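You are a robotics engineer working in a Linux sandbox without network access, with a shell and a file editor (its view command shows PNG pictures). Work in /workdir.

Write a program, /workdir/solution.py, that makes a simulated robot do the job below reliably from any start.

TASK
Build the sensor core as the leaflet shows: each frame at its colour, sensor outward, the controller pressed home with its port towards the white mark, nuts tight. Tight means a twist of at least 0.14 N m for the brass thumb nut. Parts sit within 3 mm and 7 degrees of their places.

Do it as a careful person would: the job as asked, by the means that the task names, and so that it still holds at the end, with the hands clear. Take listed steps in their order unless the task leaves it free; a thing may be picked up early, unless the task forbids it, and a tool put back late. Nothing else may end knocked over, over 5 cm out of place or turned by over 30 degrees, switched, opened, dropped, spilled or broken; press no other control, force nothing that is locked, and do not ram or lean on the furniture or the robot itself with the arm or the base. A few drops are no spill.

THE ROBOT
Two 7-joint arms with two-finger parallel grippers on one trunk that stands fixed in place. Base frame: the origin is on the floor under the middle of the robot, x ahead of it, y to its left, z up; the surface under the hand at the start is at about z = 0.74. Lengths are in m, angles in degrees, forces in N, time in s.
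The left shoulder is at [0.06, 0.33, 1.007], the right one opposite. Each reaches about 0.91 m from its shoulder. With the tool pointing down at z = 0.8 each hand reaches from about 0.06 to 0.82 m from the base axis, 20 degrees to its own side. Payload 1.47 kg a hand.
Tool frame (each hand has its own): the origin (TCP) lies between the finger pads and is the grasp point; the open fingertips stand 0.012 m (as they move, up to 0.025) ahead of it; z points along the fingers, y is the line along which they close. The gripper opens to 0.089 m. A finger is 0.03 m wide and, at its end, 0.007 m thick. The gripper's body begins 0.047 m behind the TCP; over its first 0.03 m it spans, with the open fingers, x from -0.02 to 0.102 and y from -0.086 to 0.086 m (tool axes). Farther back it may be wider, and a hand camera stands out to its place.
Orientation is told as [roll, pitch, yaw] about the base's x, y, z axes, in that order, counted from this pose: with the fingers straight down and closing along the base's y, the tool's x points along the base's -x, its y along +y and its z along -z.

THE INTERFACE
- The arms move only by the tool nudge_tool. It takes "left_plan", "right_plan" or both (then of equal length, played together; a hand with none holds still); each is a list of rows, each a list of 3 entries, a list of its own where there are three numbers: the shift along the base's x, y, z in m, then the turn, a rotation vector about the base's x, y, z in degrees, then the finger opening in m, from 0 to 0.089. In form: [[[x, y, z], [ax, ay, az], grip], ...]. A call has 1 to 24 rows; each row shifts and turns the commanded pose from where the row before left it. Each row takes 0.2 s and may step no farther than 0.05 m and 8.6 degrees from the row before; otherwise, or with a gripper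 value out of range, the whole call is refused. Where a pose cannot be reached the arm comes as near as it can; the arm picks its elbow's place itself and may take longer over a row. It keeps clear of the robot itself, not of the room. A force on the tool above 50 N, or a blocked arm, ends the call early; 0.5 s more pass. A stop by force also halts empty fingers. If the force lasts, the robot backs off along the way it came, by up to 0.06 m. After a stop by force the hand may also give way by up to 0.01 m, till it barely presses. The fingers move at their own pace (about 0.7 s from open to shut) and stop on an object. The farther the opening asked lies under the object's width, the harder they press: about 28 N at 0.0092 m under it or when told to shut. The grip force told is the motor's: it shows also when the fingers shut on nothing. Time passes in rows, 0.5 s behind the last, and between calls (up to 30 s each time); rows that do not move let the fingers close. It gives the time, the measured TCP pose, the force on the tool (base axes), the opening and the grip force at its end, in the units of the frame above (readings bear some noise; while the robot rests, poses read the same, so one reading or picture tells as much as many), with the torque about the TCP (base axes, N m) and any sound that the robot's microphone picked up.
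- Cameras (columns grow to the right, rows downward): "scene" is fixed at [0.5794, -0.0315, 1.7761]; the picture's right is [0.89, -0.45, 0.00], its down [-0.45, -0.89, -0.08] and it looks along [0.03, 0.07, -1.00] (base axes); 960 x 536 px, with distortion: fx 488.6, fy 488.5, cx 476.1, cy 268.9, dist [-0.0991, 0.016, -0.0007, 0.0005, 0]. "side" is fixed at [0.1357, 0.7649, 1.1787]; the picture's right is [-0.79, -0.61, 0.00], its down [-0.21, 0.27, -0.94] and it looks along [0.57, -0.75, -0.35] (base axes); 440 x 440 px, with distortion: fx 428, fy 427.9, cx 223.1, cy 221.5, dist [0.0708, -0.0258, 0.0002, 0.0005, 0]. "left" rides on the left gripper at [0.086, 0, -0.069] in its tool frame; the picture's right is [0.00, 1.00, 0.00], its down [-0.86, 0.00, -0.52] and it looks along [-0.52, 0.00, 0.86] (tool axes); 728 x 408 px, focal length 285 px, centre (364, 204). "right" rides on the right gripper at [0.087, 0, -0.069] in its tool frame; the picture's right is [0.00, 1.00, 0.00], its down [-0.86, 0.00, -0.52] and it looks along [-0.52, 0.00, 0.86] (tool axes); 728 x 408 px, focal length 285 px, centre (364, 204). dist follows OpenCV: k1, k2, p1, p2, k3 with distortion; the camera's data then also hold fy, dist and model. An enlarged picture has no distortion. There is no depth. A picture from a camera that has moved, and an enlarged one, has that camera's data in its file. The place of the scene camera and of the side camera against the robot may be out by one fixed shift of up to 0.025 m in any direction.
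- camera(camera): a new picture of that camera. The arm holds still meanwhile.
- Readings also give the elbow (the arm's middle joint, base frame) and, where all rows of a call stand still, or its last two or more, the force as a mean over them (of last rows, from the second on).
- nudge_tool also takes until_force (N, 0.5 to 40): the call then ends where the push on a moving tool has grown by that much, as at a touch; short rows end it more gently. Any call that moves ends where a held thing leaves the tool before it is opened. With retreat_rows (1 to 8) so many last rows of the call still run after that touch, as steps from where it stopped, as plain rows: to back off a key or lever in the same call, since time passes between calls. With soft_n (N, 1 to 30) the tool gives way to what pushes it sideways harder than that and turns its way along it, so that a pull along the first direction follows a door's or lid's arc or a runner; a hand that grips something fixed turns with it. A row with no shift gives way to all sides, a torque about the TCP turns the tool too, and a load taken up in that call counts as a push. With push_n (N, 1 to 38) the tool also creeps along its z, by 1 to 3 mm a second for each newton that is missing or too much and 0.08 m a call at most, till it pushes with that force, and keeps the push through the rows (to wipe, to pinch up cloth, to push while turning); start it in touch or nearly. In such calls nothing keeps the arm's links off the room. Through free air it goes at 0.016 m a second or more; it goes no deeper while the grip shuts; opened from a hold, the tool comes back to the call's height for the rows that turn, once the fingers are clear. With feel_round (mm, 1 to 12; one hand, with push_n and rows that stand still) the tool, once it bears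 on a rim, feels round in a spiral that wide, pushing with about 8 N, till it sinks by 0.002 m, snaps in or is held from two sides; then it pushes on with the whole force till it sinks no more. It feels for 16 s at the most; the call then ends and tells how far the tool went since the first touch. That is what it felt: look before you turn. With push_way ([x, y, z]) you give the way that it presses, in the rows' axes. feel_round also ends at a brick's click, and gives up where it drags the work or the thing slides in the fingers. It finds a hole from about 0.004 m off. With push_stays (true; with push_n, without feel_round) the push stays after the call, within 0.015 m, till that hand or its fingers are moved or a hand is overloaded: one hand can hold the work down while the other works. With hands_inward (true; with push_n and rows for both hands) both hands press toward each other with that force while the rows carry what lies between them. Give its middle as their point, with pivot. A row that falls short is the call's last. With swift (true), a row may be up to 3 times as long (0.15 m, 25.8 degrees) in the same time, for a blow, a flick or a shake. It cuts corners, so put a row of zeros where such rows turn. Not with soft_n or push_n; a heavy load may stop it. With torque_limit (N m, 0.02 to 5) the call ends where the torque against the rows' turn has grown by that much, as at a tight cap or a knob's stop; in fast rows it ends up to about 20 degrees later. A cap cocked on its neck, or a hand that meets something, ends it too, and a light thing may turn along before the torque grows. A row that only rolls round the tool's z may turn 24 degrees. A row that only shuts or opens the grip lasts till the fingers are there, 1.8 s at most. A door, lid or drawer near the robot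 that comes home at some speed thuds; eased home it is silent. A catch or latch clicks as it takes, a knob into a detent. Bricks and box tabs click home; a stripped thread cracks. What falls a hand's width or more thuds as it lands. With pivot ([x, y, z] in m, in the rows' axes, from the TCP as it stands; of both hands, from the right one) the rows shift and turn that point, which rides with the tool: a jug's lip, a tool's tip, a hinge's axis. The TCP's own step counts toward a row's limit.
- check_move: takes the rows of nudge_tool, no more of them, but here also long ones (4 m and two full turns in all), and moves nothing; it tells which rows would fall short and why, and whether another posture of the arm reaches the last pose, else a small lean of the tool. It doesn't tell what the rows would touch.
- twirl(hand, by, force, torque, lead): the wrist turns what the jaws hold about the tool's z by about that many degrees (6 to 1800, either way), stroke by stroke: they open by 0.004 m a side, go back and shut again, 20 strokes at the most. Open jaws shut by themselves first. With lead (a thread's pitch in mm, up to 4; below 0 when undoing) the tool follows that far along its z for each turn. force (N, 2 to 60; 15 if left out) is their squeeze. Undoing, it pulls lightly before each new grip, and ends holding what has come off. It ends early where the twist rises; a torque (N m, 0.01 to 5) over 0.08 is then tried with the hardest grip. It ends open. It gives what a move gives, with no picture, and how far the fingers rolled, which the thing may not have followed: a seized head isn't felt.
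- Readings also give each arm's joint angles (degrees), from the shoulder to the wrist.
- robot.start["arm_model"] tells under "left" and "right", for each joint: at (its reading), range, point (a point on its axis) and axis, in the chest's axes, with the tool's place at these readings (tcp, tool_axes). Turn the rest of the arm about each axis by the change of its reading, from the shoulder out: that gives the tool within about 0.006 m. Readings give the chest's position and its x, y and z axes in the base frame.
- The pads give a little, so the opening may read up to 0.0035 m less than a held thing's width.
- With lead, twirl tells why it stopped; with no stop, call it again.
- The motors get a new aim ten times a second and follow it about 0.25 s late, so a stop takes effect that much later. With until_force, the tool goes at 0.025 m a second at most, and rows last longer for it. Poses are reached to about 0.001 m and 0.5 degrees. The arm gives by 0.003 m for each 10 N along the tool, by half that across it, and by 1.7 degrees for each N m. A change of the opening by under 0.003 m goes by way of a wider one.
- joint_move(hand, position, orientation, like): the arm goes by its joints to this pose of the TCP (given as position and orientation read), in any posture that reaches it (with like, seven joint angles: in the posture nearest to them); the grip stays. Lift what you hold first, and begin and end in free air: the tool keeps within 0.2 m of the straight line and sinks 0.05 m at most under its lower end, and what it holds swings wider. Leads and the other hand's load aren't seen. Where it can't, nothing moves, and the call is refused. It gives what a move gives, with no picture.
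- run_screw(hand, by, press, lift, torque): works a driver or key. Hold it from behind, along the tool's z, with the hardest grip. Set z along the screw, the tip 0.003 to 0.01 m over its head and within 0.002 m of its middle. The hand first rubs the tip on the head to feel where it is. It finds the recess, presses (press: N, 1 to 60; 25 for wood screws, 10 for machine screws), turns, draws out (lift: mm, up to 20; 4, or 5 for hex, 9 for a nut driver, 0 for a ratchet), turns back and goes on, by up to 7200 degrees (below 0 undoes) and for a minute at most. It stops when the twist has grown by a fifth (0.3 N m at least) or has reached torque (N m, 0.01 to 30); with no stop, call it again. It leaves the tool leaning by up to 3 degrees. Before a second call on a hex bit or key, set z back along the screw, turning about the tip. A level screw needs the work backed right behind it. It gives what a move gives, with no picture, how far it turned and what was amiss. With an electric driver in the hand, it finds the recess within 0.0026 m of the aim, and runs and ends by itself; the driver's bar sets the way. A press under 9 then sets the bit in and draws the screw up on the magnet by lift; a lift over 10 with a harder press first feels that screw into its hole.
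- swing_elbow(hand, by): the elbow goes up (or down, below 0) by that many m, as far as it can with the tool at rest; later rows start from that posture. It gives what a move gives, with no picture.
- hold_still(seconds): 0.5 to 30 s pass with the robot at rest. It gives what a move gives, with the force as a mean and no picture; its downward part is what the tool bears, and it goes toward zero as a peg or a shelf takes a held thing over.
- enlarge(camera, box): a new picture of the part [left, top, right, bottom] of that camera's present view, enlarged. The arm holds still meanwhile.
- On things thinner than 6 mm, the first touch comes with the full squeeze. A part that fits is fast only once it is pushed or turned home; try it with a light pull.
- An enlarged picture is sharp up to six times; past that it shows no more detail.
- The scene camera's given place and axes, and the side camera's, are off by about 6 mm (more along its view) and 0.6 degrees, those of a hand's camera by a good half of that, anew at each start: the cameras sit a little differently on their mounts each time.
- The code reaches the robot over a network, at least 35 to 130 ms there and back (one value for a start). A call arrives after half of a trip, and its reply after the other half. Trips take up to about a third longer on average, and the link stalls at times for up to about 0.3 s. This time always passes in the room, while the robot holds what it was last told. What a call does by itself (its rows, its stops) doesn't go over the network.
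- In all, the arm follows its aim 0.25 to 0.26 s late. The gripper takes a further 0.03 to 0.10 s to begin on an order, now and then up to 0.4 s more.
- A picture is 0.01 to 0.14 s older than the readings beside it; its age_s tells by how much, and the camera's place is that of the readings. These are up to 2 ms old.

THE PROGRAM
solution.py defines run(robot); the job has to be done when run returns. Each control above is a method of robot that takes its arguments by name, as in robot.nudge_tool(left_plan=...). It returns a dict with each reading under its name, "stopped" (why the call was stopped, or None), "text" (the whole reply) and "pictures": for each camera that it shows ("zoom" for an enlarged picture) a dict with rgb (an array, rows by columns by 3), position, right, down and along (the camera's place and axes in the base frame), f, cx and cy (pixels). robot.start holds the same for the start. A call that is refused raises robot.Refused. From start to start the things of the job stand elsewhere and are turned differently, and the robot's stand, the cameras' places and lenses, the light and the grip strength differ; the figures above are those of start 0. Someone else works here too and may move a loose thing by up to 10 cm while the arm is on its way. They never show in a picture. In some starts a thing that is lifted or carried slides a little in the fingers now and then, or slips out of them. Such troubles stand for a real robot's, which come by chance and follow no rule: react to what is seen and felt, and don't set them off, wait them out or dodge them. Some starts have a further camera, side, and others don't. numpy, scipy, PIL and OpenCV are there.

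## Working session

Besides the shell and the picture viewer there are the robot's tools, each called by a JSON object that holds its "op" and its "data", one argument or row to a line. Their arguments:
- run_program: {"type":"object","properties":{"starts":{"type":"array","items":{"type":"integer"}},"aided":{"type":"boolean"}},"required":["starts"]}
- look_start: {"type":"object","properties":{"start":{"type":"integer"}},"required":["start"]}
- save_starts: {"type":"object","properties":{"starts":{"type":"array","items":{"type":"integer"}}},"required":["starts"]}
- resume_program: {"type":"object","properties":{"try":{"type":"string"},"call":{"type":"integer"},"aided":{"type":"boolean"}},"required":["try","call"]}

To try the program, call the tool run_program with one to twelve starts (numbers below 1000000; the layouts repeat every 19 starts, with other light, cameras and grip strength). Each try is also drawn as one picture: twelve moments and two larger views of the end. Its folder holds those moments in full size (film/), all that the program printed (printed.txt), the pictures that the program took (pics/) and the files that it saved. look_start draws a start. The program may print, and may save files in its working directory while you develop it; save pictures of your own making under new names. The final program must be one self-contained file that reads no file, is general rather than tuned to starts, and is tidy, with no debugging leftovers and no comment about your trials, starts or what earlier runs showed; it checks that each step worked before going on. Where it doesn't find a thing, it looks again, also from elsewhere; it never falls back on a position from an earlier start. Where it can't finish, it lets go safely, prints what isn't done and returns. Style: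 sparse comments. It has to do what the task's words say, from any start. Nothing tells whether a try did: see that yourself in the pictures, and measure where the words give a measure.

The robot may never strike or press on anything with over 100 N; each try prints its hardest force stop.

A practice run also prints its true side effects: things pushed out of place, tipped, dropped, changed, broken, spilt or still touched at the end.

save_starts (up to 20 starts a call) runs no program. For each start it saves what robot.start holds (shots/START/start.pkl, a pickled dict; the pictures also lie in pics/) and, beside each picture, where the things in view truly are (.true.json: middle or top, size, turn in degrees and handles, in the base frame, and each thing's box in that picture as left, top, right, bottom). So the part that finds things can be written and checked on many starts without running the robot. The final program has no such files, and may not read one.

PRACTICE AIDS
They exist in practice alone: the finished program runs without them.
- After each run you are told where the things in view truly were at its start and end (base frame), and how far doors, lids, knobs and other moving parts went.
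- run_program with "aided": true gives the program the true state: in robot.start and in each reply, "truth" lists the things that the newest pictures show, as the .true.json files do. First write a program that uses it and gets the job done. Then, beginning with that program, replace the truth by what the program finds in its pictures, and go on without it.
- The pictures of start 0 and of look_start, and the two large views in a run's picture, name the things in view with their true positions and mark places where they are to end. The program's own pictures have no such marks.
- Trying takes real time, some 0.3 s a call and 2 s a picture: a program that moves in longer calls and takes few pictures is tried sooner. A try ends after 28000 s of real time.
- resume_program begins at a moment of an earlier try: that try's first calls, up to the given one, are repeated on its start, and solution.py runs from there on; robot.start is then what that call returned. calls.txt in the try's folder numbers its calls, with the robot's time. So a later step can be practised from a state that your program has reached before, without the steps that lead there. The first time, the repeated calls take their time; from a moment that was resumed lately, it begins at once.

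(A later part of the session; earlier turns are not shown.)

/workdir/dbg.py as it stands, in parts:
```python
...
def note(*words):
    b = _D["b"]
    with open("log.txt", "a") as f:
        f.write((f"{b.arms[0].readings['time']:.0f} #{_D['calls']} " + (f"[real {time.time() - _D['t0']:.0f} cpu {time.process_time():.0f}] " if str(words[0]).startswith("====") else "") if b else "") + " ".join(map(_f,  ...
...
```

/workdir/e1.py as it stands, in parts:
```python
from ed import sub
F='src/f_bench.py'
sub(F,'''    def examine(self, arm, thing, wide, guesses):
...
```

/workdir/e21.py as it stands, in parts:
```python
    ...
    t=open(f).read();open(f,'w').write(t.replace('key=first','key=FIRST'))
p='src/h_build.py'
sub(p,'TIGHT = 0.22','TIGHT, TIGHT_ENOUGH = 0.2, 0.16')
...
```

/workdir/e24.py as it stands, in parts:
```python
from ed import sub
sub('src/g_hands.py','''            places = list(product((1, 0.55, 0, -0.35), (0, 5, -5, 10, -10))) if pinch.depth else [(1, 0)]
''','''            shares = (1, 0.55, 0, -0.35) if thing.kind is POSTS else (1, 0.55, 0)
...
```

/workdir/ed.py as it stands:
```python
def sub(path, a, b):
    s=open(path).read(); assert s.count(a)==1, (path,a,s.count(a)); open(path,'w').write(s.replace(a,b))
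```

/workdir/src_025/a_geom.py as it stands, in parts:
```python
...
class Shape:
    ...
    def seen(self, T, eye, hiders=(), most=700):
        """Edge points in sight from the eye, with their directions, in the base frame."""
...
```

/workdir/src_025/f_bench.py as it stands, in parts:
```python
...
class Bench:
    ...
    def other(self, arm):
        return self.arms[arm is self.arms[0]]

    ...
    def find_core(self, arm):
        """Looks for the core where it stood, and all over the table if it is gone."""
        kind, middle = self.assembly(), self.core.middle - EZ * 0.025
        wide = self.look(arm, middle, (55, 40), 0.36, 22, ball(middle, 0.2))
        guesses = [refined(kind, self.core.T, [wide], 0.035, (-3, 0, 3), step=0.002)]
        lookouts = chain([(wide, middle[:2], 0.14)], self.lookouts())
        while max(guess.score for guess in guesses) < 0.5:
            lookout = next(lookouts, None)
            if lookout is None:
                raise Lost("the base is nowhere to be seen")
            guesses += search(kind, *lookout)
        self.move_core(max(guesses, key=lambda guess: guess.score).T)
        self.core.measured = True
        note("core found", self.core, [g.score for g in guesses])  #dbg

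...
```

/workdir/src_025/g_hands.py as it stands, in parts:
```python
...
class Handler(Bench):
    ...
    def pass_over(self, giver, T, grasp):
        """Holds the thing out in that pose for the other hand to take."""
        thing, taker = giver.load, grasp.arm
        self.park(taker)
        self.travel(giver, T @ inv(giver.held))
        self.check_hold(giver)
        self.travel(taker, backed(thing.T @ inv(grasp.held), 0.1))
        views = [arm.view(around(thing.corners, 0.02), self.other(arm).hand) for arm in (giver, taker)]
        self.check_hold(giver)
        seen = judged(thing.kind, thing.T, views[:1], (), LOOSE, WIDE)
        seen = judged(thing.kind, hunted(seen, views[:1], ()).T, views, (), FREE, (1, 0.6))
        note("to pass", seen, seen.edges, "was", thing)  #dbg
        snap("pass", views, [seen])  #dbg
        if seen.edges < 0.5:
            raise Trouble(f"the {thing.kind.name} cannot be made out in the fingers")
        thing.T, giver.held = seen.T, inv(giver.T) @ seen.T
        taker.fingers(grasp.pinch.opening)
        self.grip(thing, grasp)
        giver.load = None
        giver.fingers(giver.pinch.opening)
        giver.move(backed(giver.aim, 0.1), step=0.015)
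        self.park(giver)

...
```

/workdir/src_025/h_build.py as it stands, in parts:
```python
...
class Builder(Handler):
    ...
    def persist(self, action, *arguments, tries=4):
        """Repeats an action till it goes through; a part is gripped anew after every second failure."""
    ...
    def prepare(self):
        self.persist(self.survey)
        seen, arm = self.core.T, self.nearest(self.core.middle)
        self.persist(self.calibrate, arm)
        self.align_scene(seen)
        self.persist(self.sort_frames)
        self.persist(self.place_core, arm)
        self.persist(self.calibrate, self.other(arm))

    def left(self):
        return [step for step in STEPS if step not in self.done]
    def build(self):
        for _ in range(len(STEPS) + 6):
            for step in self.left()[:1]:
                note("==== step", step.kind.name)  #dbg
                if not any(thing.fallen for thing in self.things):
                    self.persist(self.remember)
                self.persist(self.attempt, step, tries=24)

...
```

```bash
cd /workdir && cat src/d_arm.py && ls runs | tail -15
```

```text
# ---------------------------------------------------------------- the arms

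LENS = np.array([0.0866, 0, -0.0693])
LENS_AXES = np.array([[0, -0.8563, -0.5165], [1, 0, 0], [0, -0.5165, 0.8563]])
OPEN = 0.089


def tool(p, yaw, lean=(0, 0, 0)):
    return pose(rot(lean) @ rz(yaw) @ DOWN, p)


def split(T):
    """A tool pose's lean from straight down, as a rotation vector, and its yaw."""
    lean = unit(np.cross(-EZ, T[:3, 2])) * between(-EZ, T[:3, 2])
    return lean, heading(rot(-lean) @ T[:3, 1]) - 90


def lean_of(T):
    return between(T[:3, 2], -EZ)


def footprint(T):
    """Where the tool and its camera stand over the table."""
    return apply(T, [-0.1 * EZ, LENS])[:, :2]


def way_out(T):
    """The steepest way up that runs between the fingers."""
    return unit(EZ - T[:3, 1] * T[2, 1])


def backed(T, distance):
    return shifted(T, way_out(T) * distance)


def stance(point, azimuth, distance, slant=20.0, off_axis=20.0, aside=0.0):
    """The tool pose whose camera sees the point from that azimuth, at that slant from the vertical."""
    R = rz(azimuth + 180) @ rot(EY * (off_axis - slant)) @ DOWN
    return pose(R, point - R @ (LENS + distance * rot(-EY * off_axis) @ rot(EX * aside) @ EZ))


def zoom_box(pixels, size):
    """A box of the picture's proportions round the pixels."""
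    low, high = np.clip(pixels.min(0), 0, size), np.clip(pixels.max(0), 0, size)
    half = size * np.clip(((high - low + 8) / size).max(), 1 / 6, 1) / 2
    middle = np.clip((low + high) / 2, half, size - half)
    return [int(round(v)) for v in (*(middle - half), *(middle + half))]


def camera_pose(picture):
    u, _, vt = np.linalg.svd(np.array([picture["right"], picture["down"], picture["along"]]).T)
    return pose(u @ vt, picture["position"])


HOMES = {1: tool((0.27, 0.46, 1.02), 70), -1: tool((0.31, -0.33, 1.02), -38)}


class Linkage:
    """An arm's joints, from their axes and the tool's pose at one set of angles."""

    def __init__(self, model, chest, T):
        self.zero, self.T = np.array(model["at"]), T
        self.points, self.axes = apply(chest, model["point"]), model["axis"] @ chest[:3, :3].T

    def forward(self, angles):
        """The tool's pose, and a point and the direction of each joint's axis."""
        T, points, axes = np.eye(4), [], []
        for point, axis, angle in zip(self.points, self.axes, angles - self.zero):
            points.append(apply(T, point))
            axes.append(T[:3, :3] @ axis)
            T = T @ turned(np.eye(4), unit(axis) * angle, point)
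        return T @ self.T, np.array(points), np.array(axes)

    def solve(self, goal, angles):
        """Angles near the given ones that reach the goal with the first joint kept; or None."""
        angles = np.array(angles, float)
        for _ in range(25):
            T, points, axes = self.forward(angles)
            error = np.r_[goal[:3, 3] - T[:3, 3], 0.2 * np.radians(rotvec(goal[:3, :3] @ T[:3, :3].T))]
            if norm(error) < 2e-4:
                return angles
            J = np.c_[np.cross(axes, T[:3, 3] - points), 0.2 * axes][1:]
            step = np.degrees(np.linalg.solve(J @ J.T + 2e-5 * np.eye(6), J @ error))
            angles[1:] += step * min(1, 20 / np.abs(step).max())
        return None


class Arm:
    def __init__(self, robot, readings, name):
        self.robot, self.readings, self.name = robot, readings, name
        self.side = 1 if name == "left" else -1
        self.shoulder = np.array([0.06, 0.33 * self.side, 1.007])
        self.grip, self.aim, self.mount = min(self.gap, OPEN), self.T, np.eye(4)
        self.lens = robot.start["pictures"][name]
        self.load = self.held = self.pinch = None
        self.heard = ""
        chest = pose(np.array(readings["chest axes"]).T, readings["chest position"])
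        self.linkage, self.wall = Linkage(readings["arm_model"][name], chest, self.T), -0.48
        self.home, self.avoid = HOMES[self.side], footprint(HOMES[-self.side])

    def read(self, what):
        return np.array(self.readings[f"{self.name}_{what}"], float)

    @property
    def T(self):
        R = Rotation.from_euler("xyz", self.read("orientation"), degrees=True).as_matrix()
        return pose(R @ DOWN, self.read("position"))

    @property
    def gap(self):
        return float(self.read("finger_gap"))

    @property
    def force(self):
        return self.read("ft_force")

    @property
    def parked(self):
        return norm(self.T[:3, 3] - self.home[:3, 3]) < 0.02

    @property
    def holds(self):
        return self.gap > max(0.0006, self.pinch.width * MM - 0.005)

    def call(self, control, **arguments):
        reply = getattr(self.robot, control)(**arguments)
        self.readings.update(reply)
        self.heard += str(reply.get("heard", ""))
        return reply

    def wrist(self, T):
        """How far the wrist is wound, from 0 to 360; at both ends the camera faces the shoulder."""
        return (self.side * (split(T)[1] - heading(T[:3, 3] - self.shoulder)) + 10) % 360 - 10

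    def stretch(self, T):
        d = T[:3, 3] - 0.247 * T[:3, 2] - self.shoulder
        axial = d @ T[:3, 2]
        return np.hypot(axial, norm(d - axial * T[:3, 2]) - 0.076)

    def posture(self, T):
        """Joint angles for a pose, with the elbow as upright as the wall lets it be."""
        azimuth = -self.side * heading(T[:3, 3] - 0.247 * T[:3, 2] - self.shoulder)
        angles = self.linkage.solve(T, [azimuth, 0, 0, 110, 0, 70, self.wrist(T) - 180])
        for _ in range(14):
            if angles is None or self.elbow_room(angles) > 0.025:
                break
            inward = self.linkage.solve(T, angles + np.eye(7)[0] * 4 * np.sign(angles[1]))
            if inward is None or abs(inward[6]) > 172 or self.elbow_room(inward) < self.elbow_room(angles) + 0.0005:
                break
            angles = inward
        return None if angles is None or abs(angles[6]) > 174 else angles

    def elbow_room(self, angles):
        return self.linkage.forward(angles)[1][3, 1] - 0.135 - self.wall

    def swing(self, T, angles):
        """Goes to a pose by the joints."""
        orientation = Rotation.from_matrix(T[:3, :3] @ DOWN).as_euler("xyz", degrees=True)
        try:
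            reply = self.call("joint_move", hand=self.name, position=T[:3, 3].tolist(),
                              orientation=orientation.tolist(), like=angles.tolist())
        except self.robot.Refused as why:
            note("refused", why)  #dbg
            return self.move(T)
        if np.abs(self.read("joint angles") - angles).max() > 8: note("posture", angles, self.read("joint angles"))  #dbg
        self.aim = self.T if reply["stopped"] else T
        return reply["stopped"]

    def line(self, start, goal, step):
        """Poses from start to goal, turning the way round that the wrist can go."""
        (lean0, yaw0), (lean1, yaw1) = split(start), split(goal)
        swing = wrap(heading(goal[:3, 3] - self.shoulder) - heading(start[:3, 3] - self.shoulder))
        turn = self.side * (self.wrist(goal) - self.wrist(start)) + swing
        shift = goal[:3, 3] - start[:3, 3]
        count = int(max(norm(shift) / step, (norm(lean1 - lean0) + abs(turn)) / 7.5)) + 1
        return [tool(start[:3, 3] + shift * s, yaw0 + turn * s, lean0 + (lean1 - lean0) * s)
                for s in np.arange(1, count + 1) / count]

    def rows(self, start, poses):
        return [[(b[:3, 3] - a[:3, 3]).tolist(), rotvec(b[:3, :3] @ a[:3, :3].T).tolist(), self.grip]
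                for a, b in zip([start, *poses], poses)]

    def play(self, rows, **options):
        for k in range(0, len(rows), 24):
            reply = self.call("nudge_tool", **{f"{self.name}_plan": rows[k:k + 24]}, **options)
            if reply["stopped"]:
                note("stop", self.name, reply["stopped"], self.force)  #dbg
                self.aim = self.T
                break
            for shift, turn, _ in rows[k:k + 24]:
                self.aim = pose(rot(turn) @ self.aim[:3, :3], self.aim[:3, 3] + shift)
        return reply["stopped"]

    def move(self, *goals, step=0.04, **options):
        poses = [self.aim]
        for goal in goals:
            poses += self.line(poses[-1], goal, step)
        return self.play(self.rows(poses[0], poses[1:]), **options)

    def miss(self, goal, point):
        """The shift of a point in the tool frame, and the turn, that are left to reach the goal."""
        return apply(goal, point) - apply(self.T, point), rotvec(goal[:3, :3] @ self.T[:3, :3].T)

    def steer(self, shift, turn, point, count=1, **options):
        """Shifts that point and turns about it; turns finer than the arm can make are left out."""
        turn = np.clip(np.where(np.abs(turn) > 0.3, 0.8 * turn, 0), -5, 5)
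        lever = self.T[:3, :3] @ point
        shift = shift + lever - rot(turn) @ lever
        count = max(count, int(norm(shift) / 0.02) + 1)
        return self.play([[(shift / count).tolist(), (turn / count).tolist(), self.grip]] * count, **options)

    def settle(self, goal, point=np.zeros(3), within=0.7 * MM):
        for _ in range(6):
            shift, turn = self.miss(goal, point)
            if np.abs(shift).max() < within and np.abs(turn).max() < 0.45:
                return
            self.steer(0.8 * shift, turn, point)

    def fingers(self, opening):
        self.grip = float(np.clip(opening, 0, OPEN))
        self.play(self.rows(self.aim, [self.aim]))

    @property
    def hand(self):
        return hand_shape(round(self.gap / MM)), self.T

    def reaches(self, T):
        return (self.stretch(T) < 0.638 and abs(self.wrist(T) - 180) < (165 if self.side > 0 else 152)
                and norm((T[:3, 3] - 0.247 * T[:3, 2] - self.shoulder)[:2]) > 0.2
                and apply(T, hand_shape(89).corners)[:, 1].min() - 0.02 > self.wall
                and (np.linalg.norm(footprint(T)[:, None] - self.avoid, axis=-1) > [[0.21, 0.18], [0.18, 0.15]]).all())

    def works(self, T, height):
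        return self.reaches(T) and self.reaches(lifted(T, height))

    def suits(self, T):
        """A tool that leans far needs a closer check of the joints."""
        if lean_of(T) < 20:
            return True
        angles = self.posture(T)
        return angles is not None and abs(angles[6]) < 168 and self.elbow_room(angles) > 0.015

    def view(self, points=None, *hiders):
        """A picture from the hand's camera, enlarged round the points if there are any."""
        self.call("hold_still", seconds=0.5)
        if points is None:
            picture = self.robot.camera(camera=self.name)["pictures"][self.name]
        else:
            whole = View(self.lens, self.T @ pose(LENS_AXES, LENS) @ self.mount)
            box = zoom_box(whole.project(points), whole.size)
            picture = self.robot.enlarge(camera=self.name, box=box)["pictures"]["zoom"]
        axes = camera_pose(picture)[:3, :3]
        camera = pose(axes, self.T[:3, 3] + axes @ LENS_AXES.T @ LENS)
        fingers = Shape()
        fingers.solids = self.hand[0].solids[:6]
        return View(picture, camera @ self.mount, [(fingers, self.T), *hiders])
024_start16
024_start21
024_start35
025_start0
025_start11
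025_start16
025_start3
025_start40
025_start42
025_start44
025_start46
025_start47
025_start5
025_start53
025_start7
```

```bash
cd /workdir && python3 - <<'E'
from ed import sub
sub('src/h_build.py', """                if not any(thing.fallen for thing in self.things):
                    self.persist(self.remember)""", """                if not any(thing.fallen for thing in self.things):
                    self.persist(self.remember)""")
sub('src/f_bench.py', """        self.core.measured = True
        note("core found\"""", """        self.core.measured, self.core.fallen = True, False
        note("core found\"""")
sub('src/g_hands.py', "if seen.edges < 0.5:\n            raise", "if seen.edges < 0.4:\n            raise")
sub('src/h_build.py', """        self.persist(self.calibrate, self.other(arm))
""", """        self.persist(self.calibrate, self.other(arm))
        self.core.fallen = False
""")
E
sed -i '/^        self.core.fallen = False$/d' src/h_build.py
grep -n "fallen" src/*.py; grep -v "^\S* #\S*   \(feel\|slide\|peck\|plug\|bear\|nut\)" runs/025_start11/log.txt | grep -n "DROPPED\|TROUBLE\|before pick\|located\|grasp \|====" | tail -50 | cut -c1-220
```

```text
src/e_kinds.py:74:    fallen: bool = False
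src/f_bench.py:115:            thing.measured, thing.fallen, thing.score, arm.load = False, True, 1.0, None
src/f_bench.py:162:        """Keeps a view of the table by which to tell where a thing has fallen."""
src/f_bench.py:219:        if max(guess.score for guess in known + found) < (0.75 if thing.fallen else 0.55):
src/f_bench.py:224:        """How a picture shows that a fallen thing may lie at its place, on the table or on what stands there."""
src/f_bench.py:261:        """Measures a thing from two sides, also if it has moved or fallen; tells whether it is there."""
src/f_bench.py:263:        for place in traces(self.before, self.overview(), thing.kind.shape.radius) if thing.fallen else ():
src/f_bench.py:273:            thing.T, thing.score, thing.measured, thing.fallen = levelled(best), max(best.score, 0.6), True, False
src/f_bench.py:322:        self.core.measured, self.core.fallen = True, False
src/h_build.py:283:                    thing.seated, thing.fallen = False, True
src/h_build.py:389:                if not any(thing.fallen for thing in self.things):
516:2635 #1081 grasp left 228 68 w17.8 (506.8,55.1,774.6|27.2 t151.5)
517:2669 #1085 before pick 0.245 [0.02 -0.05 -0.00]
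519:2669 #1085 TROUBLE the post is no longer where it was
521:2683 #1094 located <post (433.0,23.3,764.4|114.2 t100.3) s0.62> 0.52 from [<post (432.8,23.2,766.6|113.7 t101.6) s0.61>] was <post (433.1,23.1,766.6|114.1 t101.6) s0.64>
524:2683 #1094 grasp left 226 68 w17.8 (506.9,55.5,773.8|26.9 t151.6)
525:2717 #1098 before pick 0.235 [0.21 0.05 -0.00]
527:2717 #1098 TROUBLE the post is no longer where it was
529:2732 #1107 located <post (432.8,23.3,764.5|114.2 t100.5) s0.61> 0.52 from [<post (432.5,23.2,764.4|114.0 t100.3) s0.57>] was <post (433.0,23.3,764.4|114.2 t100.3) s0.62>
532:2732 #1107 grasp left 227 68 w17.8 (506.6,55.5,773.7|26.9 t151.6)
533:2766 #1111 before pick 0.228 [0.18 0.03 -0.00]
535:2766 #1111 TROUBLE the post is no longer where it was
537:2784 #1120 located <post (433.5,23.3,764.2|114.5 t100.7) s0.60> 0.49 from [<post (433.0,23.3,764.5|114.0 t100.5) s0.55>] was <post (432.8,23.3,764.5|114.2 t100.5) s0.61>
540:2784 #1120 grasp left 228 68 w17.8 (507.1,55.9,773.2|27.1 t151.6)
541:2818 #1124 before pick 0.23 [-0.43 -0.24 0.00]
543:2818 #1124 TROUBLE the post is no longer where it was
545:2833 #1133 located <post (432.9,23.2,765.3|114.0 t100.5) s0.62> 0.5 from [<post (433.5,23.3,764.2|114.1 t100.7) s0.59>] was <post (433.5,23.3,764.2|114.5 t100.7) s0.60>
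548:2833 #1133 grasp left 226 68 w17.8 (506.8,55.1,774.5|27.1 t151.4)
549:2867 #1137 before pick 0.234 [0.16 -0.04 -0.00]
551:2867 #1137 TROUBLE the post is no longer where it was
553:2874 #1140 [real 4712 cpu 1661] ==== step post
555:2881 #1152 located <post (433.0,23.2,765.2|114.2 t100.7) s0.62> 0.49 from [<post (432.6,23.2,765.3|113.9 t100.5) s0.58>] was <post (432.9,23.2,765.3|114.0 t100.5) s0.62>
558:2881 #1152 grasp left 227 68 w17.8 (506.8,55.4,774.2|27.0 t151.5)
559:2915 #1156 before pick 0.232 [-0.09 -0.12 0.00]
561:2915 #1156 TROUBLE the post is no longer where it was
563:2930 #1165 located <post (433.3,23.3,765.0|114.2 t101.0) s0.64> 0.53 from [<post (432.7,23.2,765.2|114.0 t100.7) s0.59>] was <post (433.0,23.2,765.2|114.2 t100.7) s0.62>
566:2930 #1165 grasp left 227 68 w17.8 (507.0,55.5,773.6|27.1 t151.5)
567:2964 #1169 before pick 0.236 [-0.03 0.12 -0.00]
569:2964 #1169 TROUBLE the post is no longer where it was
571:2979 #1178 located <post (431.0,25.9,759.1|112.3 t96.2) s0.59> 0.5 from [<post (433.2,23.3,765.0|114.0 t101.0) s0.59>] was <post (433.3,23.3,765.0|114.2 t101.0) s0.64>
574:2979 #1178 grasp left 220 68 w17.8 (506.8,55.5,773.6|24.9 t151.6)
575:3014 #1182 before pick 0.223 [0.47 0.10 -0.00]
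577:3014 #1182 TROUBLE the post is no longer where it was
579:3028 #1191 located <post (433.0,23.2,765.3|114.2 t100.6) s0.62> 0.53 from [<post (432.3,23.2,759.1|114.2 t96.2) s0.58>] was <post (431.0,25.9,759.1|112.3 t96.2) s0.60>
582:3028 #1191 grasp left 227 68 w17.8 (506.7,55.5,774.4|26.9 t151.6)
583:3063 #1195 before pick 0.237 [-0.11 -0.10 0.00]
585:3063 #1195 TROUBLE the post is no longer where it was
587:3076 #1204 located <post (432.9,23.1,765.2|114.2 t100.7) s0.62> 0.51 from [<post (432.5,23.1,765.3|114.0 t100.6) s0.57>] was <post (433.0,23.2,765.3|114.2 t100.6) s0.62>
590:3076 #1204 grasp left 228 68 w17.8 (506.7,55.3,774.2|26.9 t151.6)
591:3110 #1208 before pick 0.246 [0.01 -0.13 0.00]
593:3110 #1208 TROUBLE the post is no longer where it was
595:3125 #1217 located <post (433.2,23.2,765.3|114.2 t100.8) s0.63> 0.52 from [<post (433.0,23.2,765.2|114.0 t100.7) s0.61>] was <post (432.9,23.1,765.2|114.2 t100.7) s0.62>
598:3125 #1217 grasp left 227 68 w17.8 (507.0,55.5,774.2|27.1 t151.5)
599:3159 #1221 before pick 0.247 [-0.26 0.01 0.00]
601:3159 #1221 TROUBLE the post is no longer where it was
603:3173 #1230 located <post (433.4,23.5,764.8|114.1 t100.7) s0.65> 0.55 from [<post (432.9,23.5,765.3|113.9 t100.8) s0.57>] was <post (433.2,23.2,765.3|114.2 t100.8) s0.63>
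606:3173 #1230 grasp left 226 68 w17.8 (507.2,55.6,773.7|27.1 t151.5)
607:3207 #1234 before pick 0.211 [-0.22 -0.08 0.00]
609:3207 #1234 TROUBLE the post is no longer where it was
611:3222 #1243 located <post (431.8,22.9,764.9|113.8 t99.5) s0.60> 0.48 from [<post (433.1,23.0,764.8|114.0 t100.7) s0.59>] was <post (433.4,23.5,764.8|114.1 t100.7) s0.65>
614:3222 #1243 grasp left 223 68 w17.8 (506.0,54.7,775.4|26.6 t151.6)
```

```bash
cd /workdir && sed -n '500,530p' runs/025_start11/log.txt | cut -c1-200; ls runs/025_start11/ | grep "_pick.jpg" | sed -n '18,30p'; echo; grep -v "^\S* #\S*   \(feel\|slide\|peck\|plug\|bear\|nut\)" runs/025_start5/log.txt | grep "DROPPED\|TROUBLE\|before pick\|located\|grasp \|====\|drag\|GAVE\|snap.*close" | head -70 | cut -c1-200
```

```text
2285 #975 TROUBLE the post is no longer where it was
2295 #981   snap k145_wide
2300 #984 located <post (431.7,26.8,754.1|111.8 t91.8) s0.61> 0.44 from [<post (428.1,34.0,752.1|105.1 t90.6) s0.65>] was <post (431.4,27.4,752.1|111.0 t90.6) s0.60>
2300 #984   snap k146_close
2300 #984   off [8.1 -69.3 -36.9] 91.8 12
2300 #984 grasp left 248 83.6 w17.8 (503.4,63.3,777.4|15.4 t153.2)
2334 #988 before pick 0.123 [0.20 0.28 -0.00]
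2334 #988   snap k147_pick
2334 #988 TROUBLE the post is no longer where it was
2343 #994   snap k148_wide
2346 #997 located <post (431.2,27.3,752.4|111.1 t90.7) s0.61> 0.44 from [<post (427.5,34.0,754.1|105.3 t91.8) s0.65>] was <post (431.7,26.8,754.1|111.8 t91.8) s0.61>
2346 #997   snap k149_close
2346 #997   off [7.8 -69.0 -37.8] 90.7 11.2
2346 #997 grasp left 245 83.5 w17.8 (503.4,63.1,777.0|14.7 t153.3)
2380 #1001 before pick 0.0961 [0.30 -0.04 -0.00]
2380 #1001   snap k150_pick
2380 #1001 TROUBLE the post is no longer where it was
2386 #1004 GAVE UP trying again did not help
2386 #1004 [real 3810 cpu 1111] ==== step post
2390 #1013   snap k152_wide
2394 #1016 located <post (431.3,27.5,751.9|111.0 t90.6) s0.62> 0.45 from [<post (427.6,33.8,752.4|105.2 t90.7) s0.68>] was <post (431.2,27.3,752.4|111.1 t90.7) s0.61>
2394 #1016   snap k153_close
2394 #1016   off [100.5 -52.8 -38.2] 90.6 11.1
2394 #1016 grasp left 245 83.6 w17.8 (503.5,63.3,776.6|14.5 t153.2)
2428 #1020 before pick 0.122 [-0.04 -0.04 -0.00]
2428 #1020   snap k154_pick
2428 #1020 TROUBLE the post is no longer where it was
2437 #1026   snap k155_wide
2440 #1029 located <post (431.6,27.0,752.9|111.4 t91.3) s0.61> 0.45 from [<post (428.1,34.3,751.9|104.9 t90.6) s0.65>] was <post (431.3,27.5,751.9|111.0 t90.6) s0.62>
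2440 #1029   snap k156_close
2440 #1029   off [100.7 -53.2 -37.8] 91.3 11.6
k076_pick.jpg
k083_pick.jpg
k095_pick.jpg
k098_pick.jpg
k101_pick.jpg
k104_pick.jpg
k107_pick.jpg
k110_pick.jpg
k113_pick.jpg
k116_pick.jpg
k119_pick.jpg
k123_pick.jpg
k126_pick.jpg

72 #39 before pick 0.855 [-0.28 -0.31 -0.00]
82 #45 at grasp [0.00 0.00 0.00] [-0.18 0.08 0.11] [-0.20 0.30 -1.1]
121 #75 [real 277 cpu 38] ==== step battery
142 #89 located <battery (698.0,-25.4,739.5|130.7 t3.1) s0.74> 0.61 from [<battery (697.8,-26.4,740.0|130.3) s0.68>] was <battery (703.1,-27.0,740.0|132.4) s0.82>
142 #89   snap k009_close
142 #89 grasp right 16 0 w27.4 (696.9,-26.6,770.0|130.6 t177.0)
150 #93 before pick 0.83 [0.58 -0.38 -0.00]
158 #97 at grasp [-0.00 0.00 0.00] [-0.10 -0.04 0.05] [0.50 -0.40 0.50]
168 #104 DROPPED [core [-30 20]] 0.0001
168 #104 TROUBLE the battery slipped out of the fingers
190 #120 located <battery (408.4,154.0,758.8|-140.0 t161.0) s0.50> 0.42 from [<battery (403.1,158.9,753.7|-145.1 t90.0) s0.68> <battery (394.0,156.1,778.7|-131.7 t90.0) s0.57> <battery (391.8,155.4,77
190 #120   snap k013_close
198 #123 located <battery (382.0,151.6,805.3|-141.1 t74.7) s0.36> 0.39 from [<battery (383.3,151.8,803.7|-134.8 t90.0) s0.49> <battery (382.6,152.0,803.7|43.4 t90.0) s0.44>] was <battery (388.0,143.0,
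198 #123   snap k014_close
207 #126 TROUBLE the battery cannot be gripped where it lies
239 #135 located <battery (394.1,140.8,754.5|37.3 t157.5) s0.48> 0.54 from [<battery (401.6,146.7,758.8|36.6 t161.0) s0.70>] was <battery (408.4,154.0,758.8|-140.0 t161.0) s0.60>
239 #135   snap k017_close
239 #135 drag <battery (394.1,140.8,754.5|37.3 t157.5) s0.60> (398.3,137.2,783.0|-0.0 t180.0) [-0.02 0.04 0.00]
255 #138 TROUBLE the left hand did not get there
269 #148 located <battery (412.8,158.7,761.4|-138.3 t171.0) s0.45> 0.43 from [<battery (411.2,157.2,754.5|-140.5 t157.5) s0.55>] was <battery (394.1,140.8,754.5|37.3 t157.5) s0.60>
269 #148   snap k019_close
325 #174 located <battery (453.2,394.5,753.9|-152.2 t90.1) s0.19> 0.26 from [<battery (449.8,396.0,753.7|-150.7 t90.0) s0.36>] was <battery (476.2,389.3,753.7|20.5 t90.0) s0.56>
325 #174   snap k022_close
423 #208 located <battery (444.2,385.4,756.4|17.4 t78.2) s0.29> 0.35 from [<battery (447.2,363.6,771.2|24.0 t90.0) s0.44> <battery (442.5,387.7,753.7|20.9 t90.0) s0.28>] was <battery (483.9,379.3,753.
423 #208   snap k024_close
432 #211 located <battery (496.2,396.0,767.9|119.6 t72.7) s0.19> 0.47 from [<battery (495.7,386.4,771.2|148.0 t90.0) s0.29>] was <battery (483.9,379.3,753.7|-154.0 t90.0) s0.43>
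432 #211   snap k025_close
441 #214 located <battery (445.1,400.9,751.9|-159.2 t90.8) s0.23> 0.79 from [<battery (445.0,399.9,753.7|-159.1 t90.0) s0.27>] was <battery (483.9,379.3,753.7|-154.0 t90.0) s0.43>
441 #214   snap k026_close
480 #225 located <battery (785.5,138.2,790.0|-114.0 t150.4) s0.31> 0.52 from [<battery (813.9,156.1,756.3|-107.9 t180.0) s0.32>] was <battery (807.1,21.7,753.7|90.5 t90.0) s0.46>
480 #225   snap k028_close
512 #236 TROUBLE the battery is nowhere to be seen
578 #264 located <battery (450.4,394.2,753.2|-151.8 t90.8) s0.19> 0.3 from [<battery (452.9,396.0,753.7|-150.1 t90.0) s0.45> <battery (478.2,395.6,753.7|-147.6 t90.0) s0.29>] was <battery (480.0,390.9
578 #264   snap k031_close
586 #267 located <battery (479.9,396.4,737.7|142.3 t67.3) s0.24> 0.46 from [<battery (490.5,383.1,771.2|140.2 t90.0) s0.44>] was <battery (480.0,390.9,753.7|20.7 t90.0) s0.60>
586 #267   snap k032_close
682 #301 located <battery (450.7,384.0,753.7|11.9 t90.0) s0.26> 0.31 from [<battery (446.3,363.7,771.2|2.5 t90.0) s0.42> <battery (447.2,383.0,753.7|11.0 t90.0) s0.35>] was <battery (463.5,370.4,753.7
682 #301   snap k034_close
691 #304 located <battery (473.1,364.9,751.2|-159.4 t90.0) s0.44> 0.79 from [<battery (477.3,365.6,753.7|-159.2 t90.0) s0.41> <battery (490.6,384.9,771.2|142.1 t90.0) s0.40>] was <battery (463.5,370.4
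691 #304   snap k035_close
691 #304 TROUBLE the battery cannot be gripped where it lies
740 #313 located <battery (460.7,360.0,751.6|-159.1 t90.0) s0.41> 0.79 from [<battery (460.8,360.2,751.2|-159.2 t90.0) s0.45> <battery (459.7,392.7,753.7|-167.7 t90.0) s0.33>] was <battery (473.1,364.
740 #313   snap k037_close
740 #313 TROUBLE the battery cannot be gripped where it lies
788 #322 located <battery (473.3,367.7,748.2|17.3 t81.0) s0.28> 0.6 from [<battery (480.1,367.8,751.6|-159.1 t90.0) s0.36>] was <battery (460.7,360.0,751.6|-159.1 t90.0) s0.60>
788 #322   snap k039_close
791 #325 located <battery (447.0,366.9,764.3|-122.2 t89.9) s0.24> 0.25 from [<battery (447.5,365.8,771.2|5.1 t90.0) s0.28>] was <battery (460.7,360.0,751.6|-159.1 t90.0) s0.60>
791 #325   snap k040_close
987 #392 TROUBLE the battery is nowhere to be seen
1062 #420 located <battery (461.7,401.6,748.5|-174.8 t108.4) s0.27> 0.6 from [<battery (456.3,392.7,753.7|22.8 t90.0) s0.45> <battery (451.7,395.1,753.7|-150.1 t90.0) s0.42>] was <battery (479.8,390.6
1062 #420   snap k045_close
1073 #423 located <battery (439.4,364.3,754.8|145.9 t86.8) s0.34> 0.56 from [<battery (440.4,356.5,771.2|149.5 t90.0) s0.32>] was <battery (479.8,390.6,753.7|20.7 t90.0) s0.62>
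1073 #423   snap k046_close
1183 #457 located <battery (473.8,365.1,751.8|-159.1 t89.6) s0.38> 0.79 from [<battery (472.0,363.7,753.7|20.7 t90.0) s0.50> <battery (442.5,387.6,753.7|21.0 t90.0) s0.28>] was <battery (483.7,379.5,7
1183 #457   snap k048_close
1183 #457 TROUBLE the battery cannot be gripped where it lies
1234 #466 located <battery (463.0,361.5,750.2|20.8 t90.2) s0.39> 0.83 from [<battery (460.9,360.4,751.8|-159.3 t90.0) s0.44> <battery (456.1,385.1,753.7|11.2 t90.0) s0.29>] was <battery (473.8,365.1,7
1234 #466   snap k050_close
1234 #466 TROUBLE the battery cannot be gripped where it lies
1283 #475 located <battery (486.7,404.0,772.6|75.9 t92.2) s0.35> 0.45 from [<battery (477.9,401.4,771.2|143.0 t90.0) s0.45>] was <battery (463.0,361.5,750.1|20.8 t90.0) s0.60>
1283 #475   snap k052_close
1293 #478 located <battery (441.2,381.8,753.2|-176.9 t91.3) s0.32> 0.53 from [<battery (448.4,401.1,753.7|-130.7 t90.0) s0.32> <battery (441.0,379.1,753.7|-3.1 t90.0) s0.31> <battery (442.5,387.7,753.
1293 #478   snap k053_close
1297 #481 located <battery (447.2,363.6,766.8|-87.1 t99.5) s0.29> 0.28 from [<battery (447.0,368.5,771.2|-21.3 t90.0) s0.31>] was <battery (463.0,361.5,750.1|20.8 t90.0) s0.60>
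1297 #481   snap k054_close
1366 #507 located <battery (453.6,394.4,760.4|-153.4 t91.2) s0.20> 0.25 from [<battery (460.3,395.3,753.7|-156.4 t90.0) s0.47> <battery (453.3,405.4,771.2|161.9 t90.0) s0.28>] was <battery (451.1,372.
1366 #507   snap k057_close
1376 #510 located <battery (453.9,372.6,772.5|138.3 t75.0) s0.27> 0.61 from [<battery (445.8,362.0,771.2|-33.0 t90.0) s0.30>] was <battery (451.1,372.9,771.2|-29.7 t90.0) s0.43>
1376 #510   snap k058_close
1385 #513 located <battery (473.9,402.3,757.5|100.9 t105.6) s0.34> 0.65 from [<battery (496.1,408.1,771.2|-44.2 t90.0) s0.27>] was <battery (451.1,372.9,771.2|-29.7 t90.0) s0.43>
```

```bash
cd /workdir && python3 - <<'E'
import cv2, numpy as np
def L(p,w=1000):
    im=cv2.imread(p); return cv2.resize(im,(w,int(im.shape[0]*w/im.shape[1])),interpolation=cv2.INTER_AREA)
import glob
a=[L('runs/025_start5/k017_close.jpg',1200),L('runs/025_start11/k146_close.jpg',1200), L(sorted(glob.glob('runs/025_start0/k*close.jpg'))[-1],1200), L(sorted(glob.glob('runs/025_start16/k*close.jpg'))[-1],1200)]
cv2.imwrite('v/a.jpg',np.vstack(a))
E
grep -v "^\S* #\S*   \(feel\|slide\|peck\|plug\|bear\|nut\)" runs/025_start0/log.txt | grep "DROPPED\|TROUBLE\|located\|grasp \|====\|drag\|GAVE" | tail -32 | cut -c1-150
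```

```text
837 #566 at grasp [-0.00 0.00 -0.00] [0.04 -0.20 0.17] [0.60 -0.10 -0.90]
848 #573 DROPPED [core [0 -55]] 0.0001
848 #573 TROUBLE the red frame slipped out of the fingers
870 #588 located <red frame (709.2,109.4,744.6|-170.1 t179.4) s0.87> 0.77 from [<red frame (709.7,109.5,742.7|-170.1 t180.0) s0.88>] was <red frame (7
870 #588 grasp right 100 21 w8.3 (720.4,73.4,774.1|9.9 t159.0)
902 #603 at grasp [-0.00 -0.00 0.01] [-0.13 0.18 0.17] [0.00 -0.30 2.0]
927 #616 at grasp [0.00 -0.00 0.00] [0.08 0.06 -0.02] [-0.10 0.00 0.00]
975 #653 [real 1501 cpu 136] ==== step yellow frame
994 #667 located <yellow frame (584.9,374.9,785.7|10.9 t89.9) s0.78> 0.67 from [<yellow frame (585.5,376.0,786.1|10.8 t91.6) s0.74>] was <yellow frame
994 #667 grasp left 4 0 w2 (584.9,374.9,838.0|10.9 t180.0)
1006 #676 at grasp [0.00 -0.00 0.00] [-0.10 -0.02 0.03] [0.60 -0.20 -0.30]
1016 #683 DROPPED [core [20 10]] 0.0001
1016 #683 TROUBLE the yellow frame slipped out of the fingers
1041 #698 located <yellow frame (495.2,79.9,774.2|175.0 t30.8) s0.80> 0.66 from [<yellow frame (498.7,82.3,761.6|76.7 t30.0) s0.47> <yellow frame (493
1041 #698 TROUBLE the yellow frame cannot be gripped where it lies
1083 #707 located <yellow frame (495.2,80.1,773.8|174.9 t30.7) s0.80> 0.67 from [<yellow frame (495.0,80.0,774.2|175.2 t30.8) s0.79>] was <yellow fram
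1083 #707 TROUBLE the yellow frame cannot be gripped where it lies
1128 #716 located <yellow frame (495.2,80.1,773.9|175.0 t30.7) s0.80> 0.68 from [<yellow frame (495.2,80.2,773.8|175.0 t30.7) s0.79>] was <yellow fram
1128 #716 TROUBLE the yellow frame cannot be gripped where it lies
1172 #725 located <yellow frame (495.2,80.0,773.9|175.0 t30.7) s0.80> 0.67 from [<yellow frame (495.2,80.0,773.9|175.2 t30.7) s0.79>] was <yellow fram
1172 #725 TROUBLE the yellow frame cannot be gripped where it lies
1215 #734 located <yellow frame (495.3,80.0,773.9|174.9 t30.7) s0.80> 0.67 from [<yellow frame (495.2,79.8,773.9|175.2 t30.7) s0.79>] was <yellow fram
1215 #734 TROUBLE the yellow frame cannot be gripped where it lies
1260 #743 located <yellow frame (495.5,80.3,773.9|175.1 t30.7) s0.80> 0.68 from [<yellow frame (495.5,80.5,773.9|175.0 t30.7) s0.79>] was <yellow fram
1260 #743 TROUBLE the yellow frame cannot be gripped where it lies
1303 #752 located <yellow frame (495.4,80.2,773.5|175.0 t30.6) s0.80> 0.68 from [<yellow frame (495.3,80.1,773.9|175.2 t30.7) s0.79>] was <yellow fram
1303 #752 TROUBLE the yellow frame cannot be gripped where it lies
1346 #761 located <yellow frame (495.2,79.9,774.2|175.0 t30.8) s0.81> 0.68 from [<yellow frame (495.4,80.0,773.5|175.2 t30.6) s0.79>] was <yellow fram
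1346 #761 TROUBLE the yellow frame cannot be gripped where it lies
1389 #770 located <yellow frame (495.3,80.1,773.9|175.0 t30.7) s0.80> 0.67 from [<yellow frame (495.1,79.9,774.2|175.1 t30.8) s0.80>] was <yellow fram
1389 #770 TROUBLE the yellow frame cannot be gripped where it lies
1424 #773 GAVE UP trying again did not help
```

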